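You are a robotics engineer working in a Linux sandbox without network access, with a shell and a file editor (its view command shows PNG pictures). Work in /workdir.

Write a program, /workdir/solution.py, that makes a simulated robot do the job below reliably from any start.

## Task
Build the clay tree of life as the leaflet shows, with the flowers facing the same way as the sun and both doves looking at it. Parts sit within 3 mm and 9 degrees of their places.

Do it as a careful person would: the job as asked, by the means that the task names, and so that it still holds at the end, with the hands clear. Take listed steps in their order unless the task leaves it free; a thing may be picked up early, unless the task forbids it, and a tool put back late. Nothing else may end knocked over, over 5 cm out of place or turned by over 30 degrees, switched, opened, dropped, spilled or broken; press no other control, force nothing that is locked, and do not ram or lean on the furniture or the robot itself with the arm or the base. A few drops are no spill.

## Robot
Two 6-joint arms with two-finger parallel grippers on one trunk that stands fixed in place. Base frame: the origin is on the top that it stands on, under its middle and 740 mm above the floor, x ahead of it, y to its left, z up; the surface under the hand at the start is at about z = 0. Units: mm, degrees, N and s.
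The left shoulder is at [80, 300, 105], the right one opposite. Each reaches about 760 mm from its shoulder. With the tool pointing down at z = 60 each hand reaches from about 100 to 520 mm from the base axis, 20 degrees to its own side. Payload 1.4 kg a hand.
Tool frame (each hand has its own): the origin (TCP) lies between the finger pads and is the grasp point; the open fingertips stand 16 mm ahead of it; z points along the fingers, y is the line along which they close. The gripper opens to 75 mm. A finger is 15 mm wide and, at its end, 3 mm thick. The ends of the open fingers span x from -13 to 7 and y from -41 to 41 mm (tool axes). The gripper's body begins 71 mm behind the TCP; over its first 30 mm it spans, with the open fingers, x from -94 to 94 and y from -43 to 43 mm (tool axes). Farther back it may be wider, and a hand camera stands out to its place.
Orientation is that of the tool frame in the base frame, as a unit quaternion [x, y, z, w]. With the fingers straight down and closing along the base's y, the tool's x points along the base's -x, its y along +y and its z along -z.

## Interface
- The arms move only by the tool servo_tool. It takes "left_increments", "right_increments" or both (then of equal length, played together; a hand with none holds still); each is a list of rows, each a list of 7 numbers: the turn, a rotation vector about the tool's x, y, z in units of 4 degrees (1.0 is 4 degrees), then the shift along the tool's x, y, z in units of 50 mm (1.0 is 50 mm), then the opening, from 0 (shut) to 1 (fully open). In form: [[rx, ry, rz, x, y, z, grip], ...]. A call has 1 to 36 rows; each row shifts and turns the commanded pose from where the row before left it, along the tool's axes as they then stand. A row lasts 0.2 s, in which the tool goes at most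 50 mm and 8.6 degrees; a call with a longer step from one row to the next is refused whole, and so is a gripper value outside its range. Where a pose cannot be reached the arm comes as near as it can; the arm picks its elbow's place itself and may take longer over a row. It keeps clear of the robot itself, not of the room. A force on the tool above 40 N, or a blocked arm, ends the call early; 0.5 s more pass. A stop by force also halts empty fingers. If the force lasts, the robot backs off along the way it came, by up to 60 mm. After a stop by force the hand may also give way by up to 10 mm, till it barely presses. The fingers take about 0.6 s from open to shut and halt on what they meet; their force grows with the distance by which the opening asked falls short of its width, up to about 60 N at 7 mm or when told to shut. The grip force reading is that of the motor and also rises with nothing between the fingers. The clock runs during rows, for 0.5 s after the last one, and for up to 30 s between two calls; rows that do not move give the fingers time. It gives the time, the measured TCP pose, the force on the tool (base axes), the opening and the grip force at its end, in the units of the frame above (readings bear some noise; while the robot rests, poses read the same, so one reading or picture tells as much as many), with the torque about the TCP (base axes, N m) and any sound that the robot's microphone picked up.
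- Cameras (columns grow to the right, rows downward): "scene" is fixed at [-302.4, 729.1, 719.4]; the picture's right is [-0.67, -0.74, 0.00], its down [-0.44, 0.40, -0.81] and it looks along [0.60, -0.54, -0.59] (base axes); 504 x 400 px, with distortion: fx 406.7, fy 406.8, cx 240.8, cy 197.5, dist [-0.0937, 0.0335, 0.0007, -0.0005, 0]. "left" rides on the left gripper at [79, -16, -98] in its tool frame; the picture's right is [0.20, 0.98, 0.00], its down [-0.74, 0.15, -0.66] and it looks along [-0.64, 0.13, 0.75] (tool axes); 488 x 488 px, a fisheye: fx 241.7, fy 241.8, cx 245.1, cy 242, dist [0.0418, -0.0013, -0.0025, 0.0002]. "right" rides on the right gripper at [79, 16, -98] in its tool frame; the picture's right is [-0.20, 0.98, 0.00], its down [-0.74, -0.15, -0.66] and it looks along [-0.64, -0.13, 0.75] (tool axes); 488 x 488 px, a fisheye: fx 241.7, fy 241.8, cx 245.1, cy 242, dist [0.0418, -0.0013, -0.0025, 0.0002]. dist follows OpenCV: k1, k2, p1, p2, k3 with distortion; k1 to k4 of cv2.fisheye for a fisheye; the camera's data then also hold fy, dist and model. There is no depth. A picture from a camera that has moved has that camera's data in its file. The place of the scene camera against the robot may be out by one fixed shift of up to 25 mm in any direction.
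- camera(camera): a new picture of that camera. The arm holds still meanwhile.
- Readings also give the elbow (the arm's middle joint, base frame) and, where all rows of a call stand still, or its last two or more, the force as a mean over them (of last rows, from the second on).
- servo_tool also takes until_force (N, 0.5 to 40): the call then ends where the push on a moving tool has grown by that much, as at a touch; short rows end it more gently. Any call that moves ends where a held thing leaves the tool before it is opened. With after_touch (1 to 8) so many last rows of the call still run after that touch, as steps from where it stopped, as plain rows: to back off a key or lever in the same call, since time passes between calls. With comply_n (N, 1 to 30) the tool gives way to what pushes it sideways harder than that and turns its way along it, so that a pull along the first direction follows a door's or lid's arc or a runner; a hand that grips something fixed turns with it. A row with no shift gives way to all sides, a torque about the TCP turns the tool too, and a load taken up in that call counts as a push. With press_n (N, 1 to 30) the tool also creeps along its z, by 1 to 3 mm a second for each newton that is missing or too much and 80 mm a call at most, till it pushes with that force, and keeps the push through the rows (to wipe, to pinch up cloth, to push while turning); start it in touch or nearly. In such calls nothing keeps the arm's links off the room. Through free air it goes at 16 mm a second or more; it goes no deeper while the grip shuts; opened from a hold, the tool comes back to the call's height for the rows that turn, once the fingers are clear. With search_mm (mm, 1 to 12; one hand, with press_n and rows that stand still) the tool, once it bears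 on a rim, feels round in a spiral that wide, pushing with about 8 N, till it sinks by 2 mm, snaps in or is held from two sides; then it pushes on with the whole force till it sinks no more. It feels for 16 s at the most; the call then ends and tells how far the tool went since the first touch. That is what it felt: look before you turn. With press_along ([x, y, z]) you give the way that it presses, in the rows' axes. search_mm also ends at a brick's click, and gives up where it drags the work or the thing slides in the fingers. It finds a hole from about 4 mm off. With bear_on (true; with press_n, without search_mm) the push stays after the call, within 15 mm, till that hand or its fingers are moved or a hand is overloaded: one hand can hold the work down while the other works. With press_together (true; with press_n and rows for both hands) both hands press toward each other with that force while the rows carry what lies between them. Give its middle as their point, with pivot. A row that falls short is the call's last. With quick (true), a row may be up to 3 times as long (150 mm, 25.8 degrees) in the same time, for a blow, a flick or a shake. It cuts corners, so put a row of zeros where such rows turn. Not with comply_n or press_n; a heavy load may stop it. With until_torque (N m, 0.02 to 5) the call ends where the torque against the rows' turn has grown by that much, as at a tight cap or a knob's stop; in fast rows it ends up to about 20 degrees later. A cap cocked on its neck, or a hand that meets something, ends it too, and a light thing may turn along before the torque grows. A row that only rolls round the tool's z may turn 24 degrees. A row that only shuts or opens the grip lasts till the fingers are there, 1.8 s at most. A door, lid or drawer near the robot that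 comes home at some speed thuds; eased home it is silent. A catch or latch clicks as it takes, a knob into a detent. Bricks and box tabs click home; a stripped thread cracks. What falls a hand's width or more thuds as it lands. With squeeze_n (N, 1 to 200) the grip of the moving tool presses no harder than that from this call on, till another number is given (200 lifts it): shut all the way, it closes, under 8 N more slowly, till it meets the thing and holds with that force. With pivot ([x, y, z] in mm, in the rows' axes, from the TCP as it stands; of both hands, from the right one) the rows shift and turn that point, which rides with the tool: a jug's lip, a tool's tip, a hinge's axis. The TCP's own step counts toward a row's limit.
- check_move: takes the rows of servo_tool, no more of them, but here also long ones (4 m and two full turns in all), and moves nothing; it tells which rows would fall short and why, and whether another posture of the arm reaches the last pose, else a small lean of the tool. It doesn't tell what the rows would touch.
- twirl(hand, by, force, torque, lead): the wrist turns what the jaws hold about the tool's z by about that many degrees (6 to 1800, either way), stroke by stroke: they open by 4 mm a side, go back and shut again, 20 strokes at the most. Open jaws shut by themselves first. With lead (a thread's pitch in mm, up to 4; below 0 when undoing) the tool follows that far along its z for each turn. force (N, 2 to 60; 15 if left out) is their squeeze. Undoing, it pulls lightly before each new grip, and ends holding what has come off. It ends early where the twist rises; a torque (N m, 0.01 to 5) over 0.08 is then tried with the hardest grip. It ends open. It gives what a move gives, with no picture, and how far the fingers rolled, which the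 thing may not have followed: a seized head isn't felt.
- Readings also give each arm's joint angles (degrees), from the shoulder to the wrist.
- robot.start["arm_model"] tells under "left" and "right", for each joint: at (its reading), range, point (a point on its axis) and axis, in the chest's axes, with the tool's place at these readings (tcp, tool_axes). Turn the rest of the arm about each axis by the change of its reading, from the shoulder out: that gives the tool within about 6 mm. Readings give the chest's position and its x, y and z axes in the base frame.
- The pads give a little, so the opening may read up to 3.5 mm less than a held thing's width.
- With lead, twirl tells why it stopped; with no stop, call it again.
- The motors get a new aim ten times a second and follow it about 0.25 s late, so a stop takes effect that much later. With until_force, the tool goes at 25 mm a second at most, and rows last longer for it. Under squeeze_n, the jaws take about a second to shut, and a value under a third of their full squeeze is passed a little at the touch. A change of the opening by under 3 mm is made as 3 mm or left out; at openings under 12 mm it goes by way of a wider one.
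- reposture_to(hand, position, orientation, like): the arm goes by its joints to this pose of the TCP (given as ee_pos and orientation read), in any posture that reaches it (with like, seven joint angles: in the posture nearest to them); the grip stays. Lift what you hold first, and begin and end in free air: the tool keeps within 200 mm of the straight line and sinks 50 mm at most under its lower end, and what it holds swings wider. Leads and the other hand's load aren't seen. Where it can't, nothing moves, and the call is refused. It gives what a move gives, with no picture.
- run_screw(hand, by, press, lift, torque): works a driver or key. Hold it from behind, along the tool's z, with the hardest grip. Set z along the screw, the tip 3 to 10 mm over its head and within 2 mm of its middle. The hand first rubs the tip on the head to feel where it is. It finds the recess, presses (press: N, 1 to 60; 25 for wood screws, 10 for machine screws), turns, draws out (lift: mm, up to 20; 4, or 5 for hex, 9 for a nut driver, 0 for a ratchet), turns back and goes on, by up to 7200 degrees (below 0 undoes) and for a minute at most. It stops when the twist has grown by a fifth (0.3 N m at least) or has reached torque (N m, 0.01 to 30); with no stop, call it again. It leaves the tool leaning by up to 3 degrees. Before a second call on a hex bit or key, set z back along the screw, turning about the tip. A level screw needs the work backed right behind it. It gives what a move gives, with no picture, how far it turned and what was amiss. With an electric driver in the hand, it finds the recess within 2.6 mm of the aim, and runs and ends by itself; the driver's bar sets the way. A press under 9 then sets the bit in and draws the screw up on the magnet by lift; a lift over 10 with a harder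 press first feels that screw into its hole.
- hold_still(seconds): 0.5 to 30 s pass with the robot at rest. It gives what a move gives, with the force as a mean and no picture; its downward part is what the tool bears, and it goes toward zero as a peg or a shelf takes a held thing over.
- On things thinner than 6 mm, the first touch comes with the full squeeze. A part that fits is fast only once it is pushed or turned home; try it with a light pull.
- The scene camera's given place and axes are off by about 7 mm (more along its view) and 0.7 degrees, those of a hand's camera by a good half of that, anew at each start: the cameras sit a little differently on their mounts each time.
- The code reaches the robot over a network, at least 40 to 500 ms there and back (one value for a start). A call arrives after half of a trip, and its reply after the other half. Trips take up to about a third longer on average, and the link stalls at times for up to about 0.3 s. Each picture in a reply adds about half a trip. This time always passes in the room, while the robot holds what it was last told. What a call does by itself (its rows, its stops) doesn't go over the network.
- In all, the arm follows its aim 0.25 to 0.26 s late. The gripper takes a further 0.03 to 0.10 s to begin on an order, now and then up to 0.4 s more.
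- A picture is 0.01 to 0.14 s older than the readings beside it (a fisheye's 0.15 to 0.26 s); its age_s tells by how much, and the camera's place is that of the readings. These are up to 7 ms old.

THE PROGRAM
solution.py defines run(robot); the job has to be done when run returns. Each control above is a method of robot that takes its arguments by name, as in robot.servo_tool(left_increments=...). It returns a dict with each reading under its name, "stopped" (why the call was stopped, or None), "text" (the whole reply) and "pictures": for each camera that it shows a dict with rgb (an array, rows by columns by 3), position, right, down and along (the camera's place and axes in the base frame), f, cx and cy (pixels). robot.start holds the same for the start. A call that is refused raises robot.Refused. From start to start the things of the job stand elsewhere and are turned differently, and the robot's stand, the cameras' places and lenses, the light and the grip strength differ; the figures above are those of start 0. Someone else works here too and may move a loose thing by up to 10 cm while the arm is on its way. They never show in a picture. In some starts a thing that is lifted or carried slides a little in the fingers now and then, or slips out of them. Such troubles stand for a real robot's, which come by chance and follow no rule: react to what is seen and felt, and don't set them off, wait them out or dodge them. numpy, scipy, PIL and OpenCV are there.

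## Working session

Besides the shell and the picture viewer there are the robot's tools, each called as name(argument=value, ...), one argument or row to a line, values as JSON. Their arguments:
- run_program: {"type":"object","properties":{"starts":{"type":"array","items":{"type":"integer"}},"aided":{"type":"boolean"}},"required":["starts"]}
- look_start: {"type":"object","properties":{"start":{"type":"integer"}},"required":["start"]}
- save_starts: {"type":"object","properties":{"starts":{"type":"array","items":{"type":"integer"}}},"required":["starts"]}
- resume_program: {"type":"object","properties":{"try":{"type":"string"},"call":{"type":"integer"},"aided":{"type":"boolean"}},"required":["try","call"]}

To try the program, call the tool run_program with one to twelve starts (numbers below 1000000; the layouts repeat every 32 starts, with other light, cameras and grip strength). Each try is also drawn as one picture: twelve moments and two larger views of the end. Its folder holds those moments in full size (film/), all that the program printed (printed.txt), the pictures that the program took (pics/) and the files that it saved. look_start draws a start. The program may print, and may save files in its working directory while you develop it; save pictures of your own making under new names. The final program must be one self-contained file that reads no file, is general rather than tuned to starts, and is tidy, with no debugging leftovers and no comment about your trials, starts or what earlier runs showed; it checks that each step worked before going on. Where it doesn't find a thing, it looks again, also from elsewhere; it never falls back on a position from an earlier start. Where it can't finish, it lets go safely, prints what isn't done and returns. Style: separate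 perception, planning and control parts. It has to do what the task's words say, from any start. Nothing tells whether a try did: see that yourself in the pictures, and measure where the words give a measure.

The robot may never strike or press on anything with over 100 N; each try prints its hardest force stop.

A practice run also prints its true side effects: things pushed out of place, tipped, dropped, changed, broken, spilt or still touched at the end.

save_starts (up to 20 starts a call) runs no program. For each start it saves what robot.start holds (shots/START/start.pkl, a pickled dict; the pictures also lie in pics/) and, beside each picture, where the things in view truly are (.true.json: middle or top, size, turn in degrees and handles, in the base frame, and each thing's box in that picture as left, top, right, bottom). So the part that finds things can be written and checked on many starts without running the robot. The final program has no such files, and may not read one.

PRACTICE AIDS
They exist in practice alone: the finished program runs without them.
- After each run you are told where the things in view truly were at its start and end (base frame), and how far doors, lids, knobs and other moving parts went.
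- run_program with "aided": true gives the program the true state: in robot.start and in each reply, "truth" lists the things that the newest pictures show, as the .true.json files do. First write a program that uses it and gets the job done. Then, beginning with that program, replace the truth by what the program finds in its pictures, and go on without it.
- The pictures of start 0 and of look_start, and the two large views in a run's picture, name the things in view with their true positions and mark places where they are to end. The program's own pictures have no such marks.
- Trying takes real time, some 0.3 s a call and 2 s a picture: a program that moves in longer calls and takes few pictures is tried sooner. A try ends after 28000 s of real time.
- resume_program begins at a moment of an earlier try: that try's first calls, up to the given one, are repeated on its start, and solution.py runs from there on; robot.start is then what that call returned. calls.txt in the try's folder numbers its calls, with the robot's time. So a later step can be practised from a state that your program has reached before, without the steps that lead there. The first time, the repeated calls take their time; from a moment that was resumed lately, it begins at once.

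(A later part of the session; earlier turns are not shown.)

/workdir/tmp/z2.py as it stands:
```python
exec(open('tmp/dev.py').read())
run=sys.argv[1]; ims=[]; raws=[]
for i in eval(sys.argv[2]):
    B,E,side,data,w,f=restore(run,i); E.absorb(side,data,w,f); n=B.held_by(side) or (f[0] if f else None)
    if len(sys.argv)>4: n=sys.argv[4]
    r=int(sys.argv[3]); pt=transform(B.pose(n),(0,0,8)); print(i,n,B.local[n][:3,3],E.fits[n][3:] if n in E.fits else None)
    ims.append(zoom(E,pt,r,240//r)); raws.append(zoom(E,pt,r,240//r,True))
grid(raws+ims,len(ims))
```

```bash
cd /workdir && grep -n FILL runs/038_start67/log.txt | cut -c1-100; awk '/FILL candle/{n++} n>=2' runs/038_start67/log.txt | head -150 | cut -c1-210
```

```text
58:19 FILL green bough [ 0.   0.  34.2] time 92.3
131:80 FILL apple [62.1  0.  32.9] time 202.6
187:125 FILL apple [-62.1   0.   32.9] time 291.1
238:166 FILL pink flower [ 0.  80.1 32.9] time 367.1
287:204 FILL pink flower [  0.  -80.1  32.9] time 445.5
334:240 FILL candle [  0.  123.2  33.3] time 516.5
984:755 FILL candle [   0.  -123.2   33.3] time 1352.2
755 FILL candle [   0.  -123.2   33.3] time 1352.2
755 survey
757    r 56 340.0,-497.2,197.9 lag -2.0,1.4,1.9 F 0,1,0 w 28.8 
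758    l 19 341.6,301.1,214.4 lag -1.6,-1.1,0.6 F 1,0,0 w 26.2 
759 look 144 l le:89/99 be1:86/99 tebo1:85/93 be2:85/100 fo1:83/86  
760    l 23 234.6,476.9,213.7 lag 1.8,0.0,1.0 F 0,-0,-0 w 26.2 
761 look 145 l le:92/91 cr1:79/88 be1:75/100 be2:81/100 tebo1:87/91  
762    l 15 273.2,355.5,215.6 lag -0.9,1.7,-0.9 F -1,-0,-1 w 26.2 
763 look 146 l le:88/97 tebo1:89/93 cr1:82/92 be1:84/100 be2:88/100  
764    l 25 256.1,164.8,214.6 lag 0.8,-2.3,0.3 F 1,0,1 w 26.2 
765 look 147 l le:92/85 fo1:80/78 grbo1:86/89 tebo1:81/95 ap2:92/97 pifl2:64/85 ca1:95/99 ap1:81/97 pifl1:49/82  
766    l 33 339.0,493.5,201.0 lag -0.6,1.5,-1.1 F -1,0,0 w 26.2 
767    r 19 337.2,-298.4,214.3 lag 2.8,-1.6,0.7 F 2,-2,1 w 28.8 
768 look 148 r ri:79/88 do1:73/92 do2:82/87 blfl1:84/88 yefl1:74/93 yefl2:74/92  
769    r 7 271.4,-299.8,217.3 lag -1.6,-0.2,-2.1 F 0,0,0 w 28.8 
770 look 149 r ri:76/88 do1:88/93 yefl1:63/83 blfl1:80/79 blfl2:63/90 yefl2:58/83 do2:84/80  
771    r 13 257.1,-208.4,215.6 lag 2.3,1.2,-0.5 F 0,0,0 w 28.8 
772 look 150 r ri:86/78 fo1:79/78 grbo1:75/82 do1:85/92 yefl1:63/85 blfl2:77/81 blfl1:75/79 yefl2:61/85 do2:86/85 pifl1:72/77  
773    r 11 314.0,-121.7,215.0 lag -0.4,-0.3,-0.0 F -1,-1,-1 w 28.8 
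774 look 151 r ri:96/86 fo1:81/85 grbo1:83/89 do2:84/88 blfl1:74/87 yefl2:50/90 yefl1:55/89 ap1:84/93 pifl1:70/87 ap2:77/88  
776    r 35 340.5,-494.3,199.3 lag -1.6,-0.3,0.8 F 1,-1,0 w 28.8 
777    l 23 406.2,238.7,214.0 lag -1.5,0.6,1.0 F -2,0,-1 w 26.2 
778 look 152 l le:89/96  
779    l 19 250.9,109.5,214.3 lag 0.0,-0.4,0.7 F 1,-1,1 w 26.2 
780 look 153 l le:93/88 fo1:83/78 grbo1:92/90 ap2:93/97 ca1:96/98 pifl2:60/88 ap1:89/98 tebo1:87/92 pifl1:57/85  
782    l 39 337.7,493.9,198.9 lag 0.9,1.0,1.2 F -1,-1,-1 w 26.2 
783    r 23 406.3,-240.5,215.8 lag -1.6,1.3,-0.8 F -1,-0,-3 w 28.8 
784 look 154 r ri:80/91 do2:87/92 blfl1:68/88  
785    r 19 251.3,-108.1,213.7 lag -0.0,-0.8,1.2 F 1,1,0 w 28.8 
786 look 155 r ri:94/85 fo1:68/77 grbo1:75/84 yefl1:69/81 yefl2:64/84 blfl1:73/82 do2:82/88 ap2:79/93 pifl1:66/83 ap1:80/90  
788    r 39 337.4,-494.1,198.3 lag 1.4,-0.5,1.7 F -0,0,-0 w 28.8 
789    l 7 342.4,431.9,214.7 lag -1.5,-0.9,0.4 F 0,0,-0 w 26.2 
790 look 156 l le:83/100 be2:77/100 be1:70/100  
792    l 41 181.7,70.1,215.4 lag 0.3,0.2,-0.3 F 0,0,0 w 26.2 
793 look 157 l le:68/75 fo1:76/72 grbo1:86/89 ap2:91/94 ca1:94/99 pifl2:64/84 ap1:79/96 pifl1:50/80  
795    l 47 336.3,492.7,198.3 lag 2.1,2.3,1.8 F -1,-0,-0 w 26.2 
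796    r 7 343.5,-430.7,216.2 lag -2.6,-0.3,-1.2 F 0,-0,-0 w 28.8 
797 look 158 r ri:64/78 do2:90/92 blfl1:53/100  
799    r 43 183.0,-72.1,211.9 lag -0.8,1.8,3.2 F 0,1,1 w 28.8 
800 look 159 r ri:86/73 fo1:76/76 grbo1:72/87 yefl2:70/85 blfl1:74/79 yefl1:63/82 do2:87/84 pifl1:65/80 ap2:76/92 ap1:73/90  
802    r 47 339.6,-492.6,200.3 lag -1.1,-2.4,-0.5 F -1,0,-2 w 28.8 
803    l 13 212.2,560.9,214.9 lag -2.2,-1.2,0.1 F 2,1,1 w 26.2 
804 look 160 l le:77/80 be2:70/100 cr1:72/97  
806    l 35 256.9,267.3,215.9 lag 0.3,-1.9,-1.0 F 2,-1,2 w 26.2 
807 look 161 l le:72/79 fo1:73/76 tebo1:88/94 grbo1:78/94 be1:86/100 cr1:87/92 be2:93/100 ca1:96/100 pifl2:68/81 ap1:75/93 pifl1:58/72  
808    l 23 337.6,493.3,200.6 lag 1.1,1.8,-0.7 F -1,-1,-1 w 26.2 
809    r 13 211.0,-560.1,213.4 lag -1.0,0.3,1.6 F 2,-1,1 w 28.8 
810 look 162 r ri:71/73  
812    r 35 258.9,-265.1,219.0 lag -1.9,-0.1,-3.9 F 2,-0,1 w 28.8 
813 look 163 r ri:70/83 fo1:82/71 grbo1:82/82 do1:91/90 yefl1:61/85 blfl2:62/87 blfl1:80/79 yefl2:63/82 do2:83/88 pifl1:68/80  
813 green bough 1 [217.5  88.6  34.1] -1 122 on
813 bead 1 [236.9 425.7   8.9] 0 15
813 bead 2 [234.  497.7   8.8] 0 11
813 crown 1 [160.9 451.9   9.2] 2 40
813 teal bough 1 [221.1 311.8   9.2] 2 63
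813 foot 1 [217.8  88.8  -0. ] 0 122
813 pink flower 1 [217.    9.   67.1] -1 48 on
813 yellow flower 1 [ 251.9 -253.2   22. ] -6 14
813 yellow flower 2 [ 260.2 -181.3   22.1] -6 17
813 blue flower 1 [ 313.4 -260.    22.1] -6 21
813 apple 1 [279.4  87.8  67.3] -1 48 on
813 dove 1 [ 244.  -324.8   21.9] -7 8
813 dove 2 [ 375.  -267.6   22.1] -7 23
813 candle 1 [218.7 211.8  67.7] -1 17 on
813 pink flower 2 [218.  168.5  67.4] -1 45 on
813 blue flower 2 [ 190.6 -246.5   22.1] -7 6
813 apple 2 [155.6  89.4  67.3] -1 29 on
813 TROUBLE in fill no candle was found
814    r 23 336.7,-493.2,198.5 lag 1.8,-1.4,1.8 F -1,2,-1 w 28.8 
```

```bash
cd /workdir && awk '$1>=240 && $1<=330' runs/038_start67/log.txt | cut -c1-230; awk '$1>330 && $1<=755' runs/038_start67/log.txt | grep -E "LEFT|NOTE|TROUBLE|PLAN|touched|PLACED|REPLY|forget" | cut -c1-200
```

```text
240 look 59 r grbo1:81/89 pifl1:59/83  
240 PLACED pink flower 1 [ 0.2 -0.1  0. ] [ 2.  -0.6  1. ] holder [-0.2 -0.1  0.1] 
240 FILL candle [  0.  123.2  33.3] time 516.5
240 PLAN candle 2 right [ 0  0 56] yaw 60 pitch 40 spin 15 score -0.47
240 pick
242    r 43 362.3,-344.2,104.6 lag 1.9,1.8,-1.1 F -0,-0,0 w 29.0 
243 look 60 r ca2:94/100 grbo1:60/77  
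244    r 1 365.5,-343.2,84.3 lag -1.0,0.5,-1.1 F 0,0,0 w 29.0 
245    r 1 362.7,-342.8,82.4 lag 1.7,0.0,1.0 F 1,-1,0 w 29.0 
246    r 1 365.2,-342.7,83.7 lag -0.9,-0.1,-0.4 F -1,1,-1 w 29.0 
247 look 61 r ca2:90/100 grbo1:78/81  
248    r 1 364.9,-342.4,62.9 lag -0.4,-0.2,0.5 F -2,-0,-0 w 29.0 
249 look 62 r ca2:84/100 grbo1:76/84  
250    r 0 365.1,-341.8,63.6 lag -1.0,-0.9,-0.2 F 0,-1,1 w 12.7 
251 look 63 r do1:69/82 ca2:75/95 fo1:83/74 yefl1:71/90 grbo1:73/79 do2:69/86 blfl1:78/82 ca1:87/100 yefl2:62/85  
252    r 1 366.2,-342.6,93.9 lag -0.7,0.8,1.5 F 1,0,-1 w 12.7 
253 look 64 r ca2:75/95 grbo1:77/80 inhand 34.9,0.2,46.9 
253 plug
253 approach
255    r 48 210.2,203.3,168.8 lag 4.2,0.7,-3.2 F -1,-2,-1 w 12.7 tip -2.3,1.0,28.7 lean -5.0,-4.9 yaw 15.7 
256 look 65 r ca2:74/93 grbo1:88/93 tip -3.7,0.4,28.9 lean -5.0,-4.8 yaw 15.8 inhand 34.9,0.1,46.8 sd 1.1 
256 dip
256 line_up
257    r lag -0.3,0.6,0.2 F 1,0,1 w 12.7 tip 2.4,0.9,5.2 lean -5.2,-4.9 yaw 14.9 
258 look 66 r ca2:67/88 grbo1:86/93 tip 1.3,1.6,5.6 lean -5.1,-5.1 yaw 15.1 inhand 35.0,0.1,46.8 sd 1.1 
258 lower
259    r lag -0.7,0.0,-0.3 F -0,-1,1 w 12.7 tip 2.3,1.4,2.8 lean -4.9,-5.0 yaw 14.6 
260    r lag 0.7,-0.2,-0.8 F -0,-1,1 w 12.7 tip 0.9,1.4,0.7 lean -4.9,-4.7 yaw 14.9 
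261    r lag 0.3,0.2,-0.4 F 0,-1,1 w 12.7 tip 1.1,1.1,-0.9 lean -4.8,-4.8 yaw 14.9 
262    r lag 0.6,-0.3,-0.4 F 0,0,1 w 12.7 tip 0.9,1.6,-2.0 lean -4.9,-4.8 yaw 14.9 
263    r lag 0.4,-0.5,-1.0 F -0,-0,0 w 12.7 tip 1.0,1.7,-2.6 lean -4.8,-4.8 yaw 14.8 
264    r lag -0.2,-0.5,-1.2 F 0,-1,2 w 12.7 tip 1.6,2.0,-3.6 lean -4.8,-4.9 yaw 14.7 
265    r lag -2.0,-4.7,-4.7 F -1,-1,0 w 12.7 tip 2.0,1.9,-3.4 lean -0.7,-0.3 yaw 14.8 
265 push_home
266    r lag -3.2,-7.7,-7.8 F -1,-2,2 w 12.7 tip 1.9,1.8,-4.2 lean -0.4,-0.2 yaw 15.0 
267    r lag -2.9,-8.0,-8.1 F -0,-4,5 w 12.7 tip 1.6,2.0,-4.7 lean -0.5,-0.1 yaw 15.0 
268    r lag -4.4,-11.1,-12.1 F -1,-1,5 w 12.7 tip 2.1,2.0,-5.3 lean -0.4,-0.2 yaw 15.0 
269    r lag -4.2,-11.2,-12.4 F -0,0,7 w 12.7 tip 1.8,2.2,-5.6 lean -0.4,-0.3 yaw 15.0 
270    r lag -5.3,-14.0,-16.0 F -1,-1,9 w 12.7 tip 1.9,1.6,-6.4 lean -0.4,-0.1 yaw 15.1 
271    r lag -5.3,-14.8,-16.3 F -1,0,11 w 12.7 tip 2.0,2.5,-6.9 lean -0.4,-0.2 yaw 15.0 
272    r lag -1.3,-3.6,-4.4 F -0,-2,1 w 12.7 tip 1.7,3.5,-3.6 lean -0.6,-0.7 yaw 15.1 
273 look 67 r grbo1:88/90 tip 1.6,2.0,0.5 lean -1.7,-2.3 yaw 15.1 inhand 35.0,0.1,46.8 sd 1.1 
273 LEFT 16.3 origin 1.6,2.0,15.2
274    r lag -0.4,-1.4,-0.8 F -1,-2,-1 w 12.7 tip 0.6,1.9,7.6 lean -0.3,-0.4 yaw 15.2 
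274 feel_rim
274 line_up
275    r lag 0.7,-0.3,0.4 F -0,-0,1 w 12.7 tip 3.3,-1.6,7.5 lean 0.1,0.2 yaw 14.9 
276 look 68 r ca2:48/89 grbo1:91/89 tip 3.1,-0.0,4.4 lean 1.0,1.8 yaw 14.9 inhand 35.0,0.1,46.8 sd 1.1 
277    r lag 1.2,1.2,2.8 F 0,3,1 w 12.7 tip 2.7,-3.6,5.2 lean 0.5,0.7 yaw 14.9 
278    r lag 0.2,0.1,-0.1 F 1,3,0 w 12.7 tip 4.0,-1.6,8.0 lean 0.1,-0.3 yaw 14.7 
279 look 69 r ca2:46/89 grbo1:85/93 tip 3.5,-1.4,7.3 lean 0.2,-0.2 yaw 14.8 inhand 35.0,0.1,46.8 sd 1.1 
279 lower
280    r lag -1.3,0.1,0.9 F 0,2,1 w 12.7 tip 5.8,-1.7,4.2 lean -0.1,-0.1 yaw 15.1 
281    r lag -1.1,-1.4,-2.8 F 2,3,1 w 12.7 tip 5.4,0.0,6.3 lean -0.1,-0.2 yaw 15.2 
282    r lag -1.0,-1.3,-2.7 F -0,-2,-0 w 12.7 tip 4.2,-4.0,4.9 lean 0.2,0.6 yaw 15.2 
283 look 70 r ca2:48/90 grbo1:88/94 tip 5.0,-4.3,5.5 lean 0.2,0.5 yaw 15.0 inhand 35.0,0.0,46.9 sd 2.5 
283 NOTE touch tip 5.0,-4.3,5.5 lean 0.2,0.5 yaw 15.0 inhand 35.0,0.0,46.9 sd 2.5
283 touched tip 5.2,-3.9,0.0 lean 0.2,0.4 yaw 15.0 inhand 38.0,-0.0,51.5 sd 3.8
284    r lag -1.1,-1.5,-4.0 F -1,-2,-2 w 12.7 tip 5.5,0.3,10.9 lean -0.2,-0.3 yaw 15.1 
284 dip
284 line_up
285    r lag 0.5,1.1,3.3 F 2,2,1 w 12.7 tip -1.4,-0.5,2.1 lean 4.6,-4.2 yaw 15.1 
286    r lag -0.8,0.7,0.2 F 0,3,1 w 12.7 tip -0.8,1.0,5.3 lean 5.0,-5.2 yaw 15.1 
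287 look 71 r ca2:47/93 grbo1:91/91 tip 0.2,5.4,4.9 lean 4.0,-7.2 yaw 15.2 inhand 34.5,-0.5,54.1 sd 2.3 
288    r lag -0.3,-1.1,-3.6 F -1,-2,-1 w 12.7 tip -0.8,3.1,9.2 lean 4.8,-5.4 yaw 15.0 
289    r lag 0.6,0.2,-0.0 F -1,1,-0 w 12.7 tip -2.1,1.2,5.6 lean 5.1,-4.9 yaw 15.1 
290 look 72 r ca2:63/93 grbo1:89/90 tip -0.5,3.6,6.7 lean 4.3,-6.6 yaw 14.9 inhand 32.1,-0.9,55.8 sd 1.8 
290 lower
291    r lag -0.3,-0.8,-0.7 F -0,1,-0 w 12.7 tip -1.0,2.7,3.1 lean 4.9,-5.3 yaw 14.8 
292    r lag -0.1,1.0,0.4 F -0,0,0 w 12.7 tip -1.6,0.2,-0.4 lean 5.2,-4.7 yaw 14.7 
293    r lag 1.6,0.6,0.2 F -0,-1,-1 w 12.7 tip -3.3,0.5,-1.4 lean 5.1,-4.6 yaw 14.9 
294    r lag 1.4,0.8,0.0 F -1,-0,0 w 12.7 tip -3.1,0.3,-2.5 lean 5.1,-4.6 yaw 14.9 
295    r lag 1.5,0.4,1.5 F 0,1,1 w 12.7 tip -3.1,0.7,-5.1 lean 5.1,-4.6 yaw 14.9 
296    r lag 1.5,0.4,0.3 F 0,0,1 w 12.7 tip -3.1,0.7,-5.1 lean 5.1,-4.6 yaw 14.9 
297    r lag 1.8,-2.9,-1.6 F -1,-3,-1 w 12.7 tip -3.6,0.1,-7.4 lean 1.0,-0.0 yaw 14.8 
297 push_home
298    r lag 0.3,-5.9,-5.8 F -0,1,6 w 12.7 tip -2.7,0.2,-9.2 lean 0.7,-0.1 yaw 14.8 
299    r lag 0.4,-6.2,-7.2 F -0,-3,5 w 12.7 tip -2.8,0.4,-9.8 lean 0.7,-0.0 yaw 14.8 
300    r lag -0.4,-9.4,-10.7 F -1,0,8 w 12.7 tip -2.8,0.5,-10.5 lean 0.6,0.1 yaw 14.8 
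301    r lag -0.8,-9.3,-11.0 F 0,1,11 w 12.7 tip -2.3,0.5,-10.9 lean 0.6,-0.0 yaw 14.7 
302    r lag -2.8,-12.3,-14.7 F -1,-4,9 w 12.7 tip -1.2,0.4,-11.3 lean 0.6,0.1 yaw 14.8 
303    r lag 1.0,-2.2,-3.5 F 0,-2,3 w 12.7 tip -1.5,1.8,-8.8 lean 0.2,-0.2 yaw 14.9 
304 look 73 r ca2:44/95 grbo1:86/87 tip -1.4,0.2,-5.0 lean -0.5,-2.3 yaw 15.0 inhand 32.5,-0.9,55.7 sd 1.7 
304 LEFT 9.5 origin -1.4,0.2,9.7
305    r lag 1.3,-0.0,0.2 F -1,-3,-2 w 12.7 tip -1.9,0.1,6.5 lean 0.3,0.0 yaw 15.0 
305 dip
305 line_up
306    r lag 1.0,-0.2,0.5 F 0,0,-1 w 12.7 tip 0.7,1.2,4.7 lean -4.5,4.9 yaw 14.9 
307    r lag 0.2,1.6,3.6 F 0,3,2 w 12.7 tip 1.9,-1.3,1.9 lean -4.7,5.6 yaw 15.1 
308    r lag -0.3,-0.9,-3.0 F -0,-2,-1 w 12.7 tip 2.5,2.3,8.4 lean -4.9,4.5 yaw 15.1 
309    r lag 0.1,-0.1,0.5 F 0,-1,-2 w 12.7 tip 2.4,0.8,5.0 lean -5.1,5.1 yaw 15.0 
310 look 74 r ca2:61/96 grbo1:89/90 tip 3.8,2.7,1.2 lean -4.6,5.8 yaw 15.4 inhand 31.8,-0.9,56.1 sd 1.5 
311    r lag 1.2,1.3,2.5 F 1,2,2 w 12.7 tip 1.4,-0.8,3.1 lean -5.2,5.2 yaw 15.3 
312    r lag -1.2,-2.0,-4.1 F -0,-3,-1 w 12.7 tip 3.9,3.6,9.5 lean -5.3,4.5 yaw 15.1 
313    r lag -0.7,1.1,4.2 F 0,2,1 w 12.7 tip 2.8,-0.9,1.4 lean -4.8,5.5 yaw 14.8 
314    r lag -0.2,-0.6,-1.7 F -0,-1,-1 w 12.7 tip 2.6,1.9,7.2 lean -5.0,4.6 yaw 14.8 
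315 look 75 r ca2:44/92 grbo1:94/92 tip 1.9,2.7,6.9 lean -5.3,4.3 yaw 15.0 inhand 31.5,-1.0,56.3 sd 1.4 
316    r lag -0.2,0.3,-0.2 F -0,2,0 w 12.7 tip 2.5,0.8,5.7 lean -4.9,4.7 yaw 15.1 
317 look 76 r ca2:58/95 grbo1:90/91 tip 1.8,1.3,5.8 lean -5.3,3.9 yaw 15.3 inhand 31.2,-1.0,56.5 sd 1.3 
317 lower
318    r lag 0.0,-0.2,-2.0 F -1,-3,-0 w 12.7 tip 2.6,1.3,4.5 lean -5.0,4.8 yaw 15.2 
319    r lag 0.8,0.3,1.6 F -1,0,1 w 12.7 tip 1.7,0.2,-1.6 lean -4.8,5.2 yaw 15.1 
320    r lag 1.2,0.6,3.8 F 1,2,1 w 12.7 tip 1.2,-0.5,-5.0 lean -4.8,5.5 yaw 15.0 
321    r lag 1.0,-0.2,2.2 F -2,-2,-1 w 12.7 tip 1.4,0.6,-4.6 lean -4.8,5.4 yaw 15.0 
322    r lag 0.2,-0.8,3.2 F 1,3,1 w 12.7 tip 2.1,1.3,-6.8 lean -4.9,5.2 yaw 15.0 
323    r lag 0.1,-0.6,2.0 F 0,2,2 w 12.7 tip 2.1,1.2,-6.8 lean -4.9,5.2 yaw 15.0 
324    r lag -1.2,-3.2,-1.5 F -0,2,6 w 12.7 tip 2.0,2.4,-9.0 lean -0.3,0.3 yaw 14.9 
324 push_home
325    r lag -2.4,-5.2,-6.4 F 0,1,6 w 12.7 tip 2.0,2.0,-9.8 lean -0.2,0.2 yaw 14.9 
326    r lag -2.4,-5.3,-6.9 F -0,-0,5 w 12.7 tip 1.9,2.2,-10.0 lean -0.1,0.1 yaw 15.0 
327    r lag -2.7,-8.5,-9.6 F -0,-2,6 w 12.7 tip 1.6,2.6,-11.0 lean -0.2,0.1 yaw 14.8 
328    r lag -3.2,-8.5,-10.5 F 0,1,9 w 12.7 tip 1.9,2.7,-11.1 lean -0.1,0.1 yaw 14.9 
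329    r lag -4.4,-11.5,-13.4 F 1,1,11 w 12.7 tip 2.3,3.0,-11.8 lean -0.1,0.1 yaw 14.9 
330    r lag -4.2,-11.8,-13.8 F 0,1,12 w 12.7 tip 2.2,3.5,-12.1 lean -0.1,-0.1 yaw 14.9 
332 LEFT 11.8 origin 2.6,3.7,9.1
356 LEFT 7.3 origin -0.7,-3.8,9.8
393 LEFT 9.0 origin -1.4,-0.4,9.7
395 REPLY None ["right hand out of reach, approached as far as the arm can: row 2 (row 2: the arm can't take that pose from this posture; short by 6.0 mm and 4.0 degrees)", "right joints allow a turn 
395 TROUBLE in reach a pose is out of reach
416 LEFT 7.2 origin -1.2,-4.0,9.9
461 LEFT 9.4 origin -1.4,0.4,9.5
462 TROUBLE in plug the candle would not go in
462 NOTE put_back
463 REPLY None ["right hand out of reach, approached as far as the arm can: row 5 (row 5: the arm can't take that pose from this posture; short by 6.0 mm and 0.0 degrees)", "right joints allow a turn 
481 LEFT 13.1 origin 2.7,1.2,11.3
513 LEFT 12.4 origin 1.6,0.8,11.2
532 LEFT 13.3 origin 1.9,2.3,11.2
550 LEFT 11.6 origin -1.8,1.0,11.8
582 LEFT 12.5 origin 1.3,1.1,11.4
599 LEFT 14.3 origin 3.1,3.2,11.2
615 LEFT 8.2 origin -3.1,-4.4,12.0
630 NOTE touch 
630 touched 
650 LEFT 18.4 origin 2.4,1.5,16.7
651 TROUBLE in plug the candle would not go in
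665 PLAN candle 2 right [ 0  0 56] yaw 60 pitch 40 spin 0 score -0.48
668 TROUBLE in pick the candle was not where it had been
672 forget candle 2
715 PLAN candle 1 right [ 0  0 56] yaw 60 pitch 40 spin 0 score -0.50
752 LEFT -0.1 origin -1.1,-0.5,0.4
755 PLACED candle 1 [-0.1  0.1  0.2] [-0.1  0.1 -0.1] holder [ 0.  -0.2 -0.4] 
```

```bash
cd /workdir && python tmp/z2.py 038_start67 "[66,67,70,73]" 40; awk '$1>=331 && $1<=465' runs/038_start67/log.txt | grep -E "look|feel|dip|LEFT" | cut -c1-170; awk '$1>=357 && $1<=378' runs/038_start67/log.txt | cut -c1-170
```

```text
66 candle 2 [34.97  0.1  46.81] (np.float64(0.6693585027335219), np.float64(0.875))
67 candle 2 [34.96  0.1  46.81] None
70 candle 2 [34.95  0.03 46.95] (np.float64(0.4807306597404731), np.float64(0.8958333333333334))
73 candle 2 [32.45 -0.85 55.66] (np.float64(0.4373373915704578), np.float64(0.95))
332 look 77 r grbo1:85/89 tip 2.6,3.7,-5.6 lean -1.3,-2.3 yaw 14.7 inhand 31.2,-1.0,56.5 sd 1.3 
332 LEFT 11.8 origin 2.6,3.7,9.1
333 dip
336 look 78 r ca2:53/92 grbo1:88/89 tip 1.8,-0.2,1.4 lean -4.1,-3.6 yaw 15.0 inhand 31.0,-1.1,56.7 sd 1.3 
338 look 79 r ca2:55/91 grbo1:90/92 tip 0.0,-0.7,4.6 lean -5.1,-4.9 yaw 15.1 inhand 30.8,-1.1,56.8 sd 1.2 
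356 look 80 r ca2:57/94 grbo1:86/90 tip -0.7,-3.8,-4.9 lean -0.7,-1.2 yaw 15.4 inhand 30.9,-1.1,56.7 sd 1.2 
356 LEFT 7.3 origin -0.7,-3.8,9.8
357 feel_rim
361 look 81 r ca2:59/95 grbo1:91/89 tip -2.9,2.7,4.6 lean 0.5,0.8 yaw 14.8 inhand 30.8,-1.1,56.8 sd 1.2 
363 look 82 r ca2:55/93 grbo1:88/90 tip -3.9,1.3,8.5 lean -0.1,-0.3 yaw 14.8 inhand 30.6,-1.1,56.9 sd 1.1 
374 dip
377 look 83 r ca2:75/95 grbo1:93/92 tip -2.6,0.3,5.5 lean 4.8,-4.8 yaw 15.2 inhand 30.6,-1.1,56.9 sd 1.1 
393 look 84 r ca2:54/94 grbo1:88/87 tip -1.4,-0.4,-5.0 lean 0.2,-1.9 yaw 14.6 inhand 30.7,-1.1,56.8 sd 1.1 
393 LEFT 9.0 origin -1.4,-0.4,9.7
394 dip
396 dip
398 look 85 r ca2:59/92 grbo1:91/90 tip -0.1,-1.8,2.7 lean -4.2,-3.6 yaw 15.2 inhand 30.7,-1.1,56.8 sd 1.1 
400 look 86 r ca2:56/92 grbo1:88/90 tip -0.2,-2.8,4.9 lean -5.2,-4.8 yaw 15.1 inhand 30.6,-1.1,56.8 sd 1.1 
416 look 87 r ca2:56/97 grbo1:85/87 tip -1.2,-4.0,-4.8 lean -0.4,-1.7 yaw 15.1 inhand 30.7,-1.1,56.8 sd 1.1 
416 LEFT 7.2 origin -1.2,-4.0,9.9
417 feel_rim
420 look 88 r ca2:60/97 grbo1:93/91 tip 4.1,-0.6,4.5 lean 0.5,1.3 yaw 14.9 inhand 30.6,-1.1,56.8 sd 1.0 
423 look 89 r ca2:61/95 grbo1:92/89 tip 3.7,-2.7,6.8 lean -0.2,-0.0 yaw 15.3 inhand 30.6,-1.1,56.8 sd 1.0 
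428 look 90 r ca2:66/96 grbo1:91/92 tip 4.1,-3.5,3.7 lean 0.0,0.3 yaw 15.0 inhand 30.6,-1.1,56.9 sd 1.0 
439 dip
442 look 91 r ca2:77/95 grbo1:93/93 tip -2.6,0.8,5.0 lean 4.6,-4.8 yaw 15.1 inhand 30.6,-1.1,56.8 sd 1.0 
446 look 92 r ca2:75/94 grbo1:92/88 tip -1.2,1.3,4.7 lean 4.9,-5.0 yaw 15.0 inhand 30.6,-1.2,56.8 sd 1.0 
461 look 93 r ca2:49/93 grbo1:87/87 tip -1.4,0.4,-5.2 lean 0.5,-1.5 yaw 15.1 inhand 30.7,-1.1,56.8 sd 1.0 
461 LEFT 9.4 origin -1.4,0.4,9.5
357    r lag -0.9,-0.6,-4.6 F -2,-2,-1 w 12.7 tip 1.3,1.4,11.6 lean -0.3,-0.7 yaw 15.4 
357 feel_rim
357 line_up
358    r lag -1.2,-1.2,-0.7 F -0,-1,1 w 12.7 tip -3.0,2.9,8.7 lean -0.0,-0.0 yaw 15.2 
359    r lag 0.8,2.3,4.3 F 1,4,1 w 12.7 tip -5.3,-1.7,3.7 lean 0.4,0.9 yaw 15.0 
360    r lag -0.5,0.1,0.4 F -0,1,-0 w 12.7 tip -3.9,1.7,7.6 lean 0.1,-0.1 yaw 14.9 
361 look 81 r ca2:59/95 grbo1:91/89 tip -2.9,2.7,4.6 lean 0.5,0.8 yaw 14.8 inhand 30.8,-1.1,56.8 sd 1.2 
362    r lag 0.3,0.7,-0.7 F 2,4,1 w 12.7 tip -4.4,1.1,8.9 lean -0.1,-0.1 yaw 14.7 
363 look 82 r ca2:55/93 grbo1:88/90 tip -3.9,1.3,8.5 lean -0.1,-0.3 yaw 14.8 inhand 30.6,-1.1,56.9 sd 1.1 
363 lower
364    r lag -0.7,-1.6,-3.0 F -0,-4,-2 w 12.7 tip -3.4,4.0,8.1 lean -0.1,-0.6 yaw 14.9 
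365    r lag 1.3,0.8,4.0 F 1,3,1 w 12.7 tip -5.8,0.3,-0.3 lean 0.2,0.5 yaw 15.0 
366    r lag 1.3,1.0,3.4 F 1,3,1 w 12.7 tip -5.5,0.1,-1.3 lean 0.0,0.5 yaw 15.0 
367    r lag 1.3,0.8,4.0 F 1,3,1 w 12.7 tip -5.6,0.2,-3.5 lean 0.0,0.5 yaw 15.0 
368    r lag 1.4,1.0,3.7 F 0,3,0 w 12.7 tip -5.6,0.0,-4.6 lean 0.0,0.5 yaw 15.0 
369    r lag 2.0,0.6,3.1 F 1,3,1 w 12.7 tip -6.3,0.6,-5.5 lean 0.1,0.4 yaw 15.1 
370    r lag 1.2,0.4,2.4 F 0,2,1 w 12.7 tip -5.4,0.9,-6.4 lean 0.0,0.3 yaw 15.0 
371    r lag 1.8,-0.3,2.3 F 1,3,3 w 12.7 tip -6.0,1.7,-7.8 lean 0.0,0.1 yaw 15.0 
372    r lag 1.6,-0.1,1.3 F 0,2,4 w 12.7 tip -5.7,1.7,-8.2 lean -0.0,-0.0 yaw 15.0 
373    r lag 1.9,-0.2,-0.2 F 0,2,4 w 12.7 tip -5.9,2.0,-8.3 lean -0.1,-0.1 yaw 15.0 
374    r lag 0.9,-0.7,1.0 F -1,-4,-2 w 12.7 tip -5.0,2.5,6.0 lean -0.1,-0.1 yaw 15.1 
374 dip
374 line_up
375    r lag -0.4,0.5,3.1 F 1,3,0 w 12.7 tip -0.6,-0.3,2.4 lean 4.5,-3.9 yaw 15.1 
376    r lag -0.0,0.7,-0.2 F 1,2,1 w 12.7 tip -1.5,0.8,5.7 lean 5.0,-5.0 yaw 15.0 
377 look 83 r ca2:75/95 grbo1:93/92 tip -2.6,0.3,5.5 lean 4.8,-4.8 yaw 15.2 inhand 30.6,-1.1,56.9 sd 1.1 
377 lower
378    r lag -0.1,0.2,0.3 F 1,2,1 w 12.7 tip -1.3,1.5,2.3 lean 4.9,-5.2 yaw 15.3 
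```

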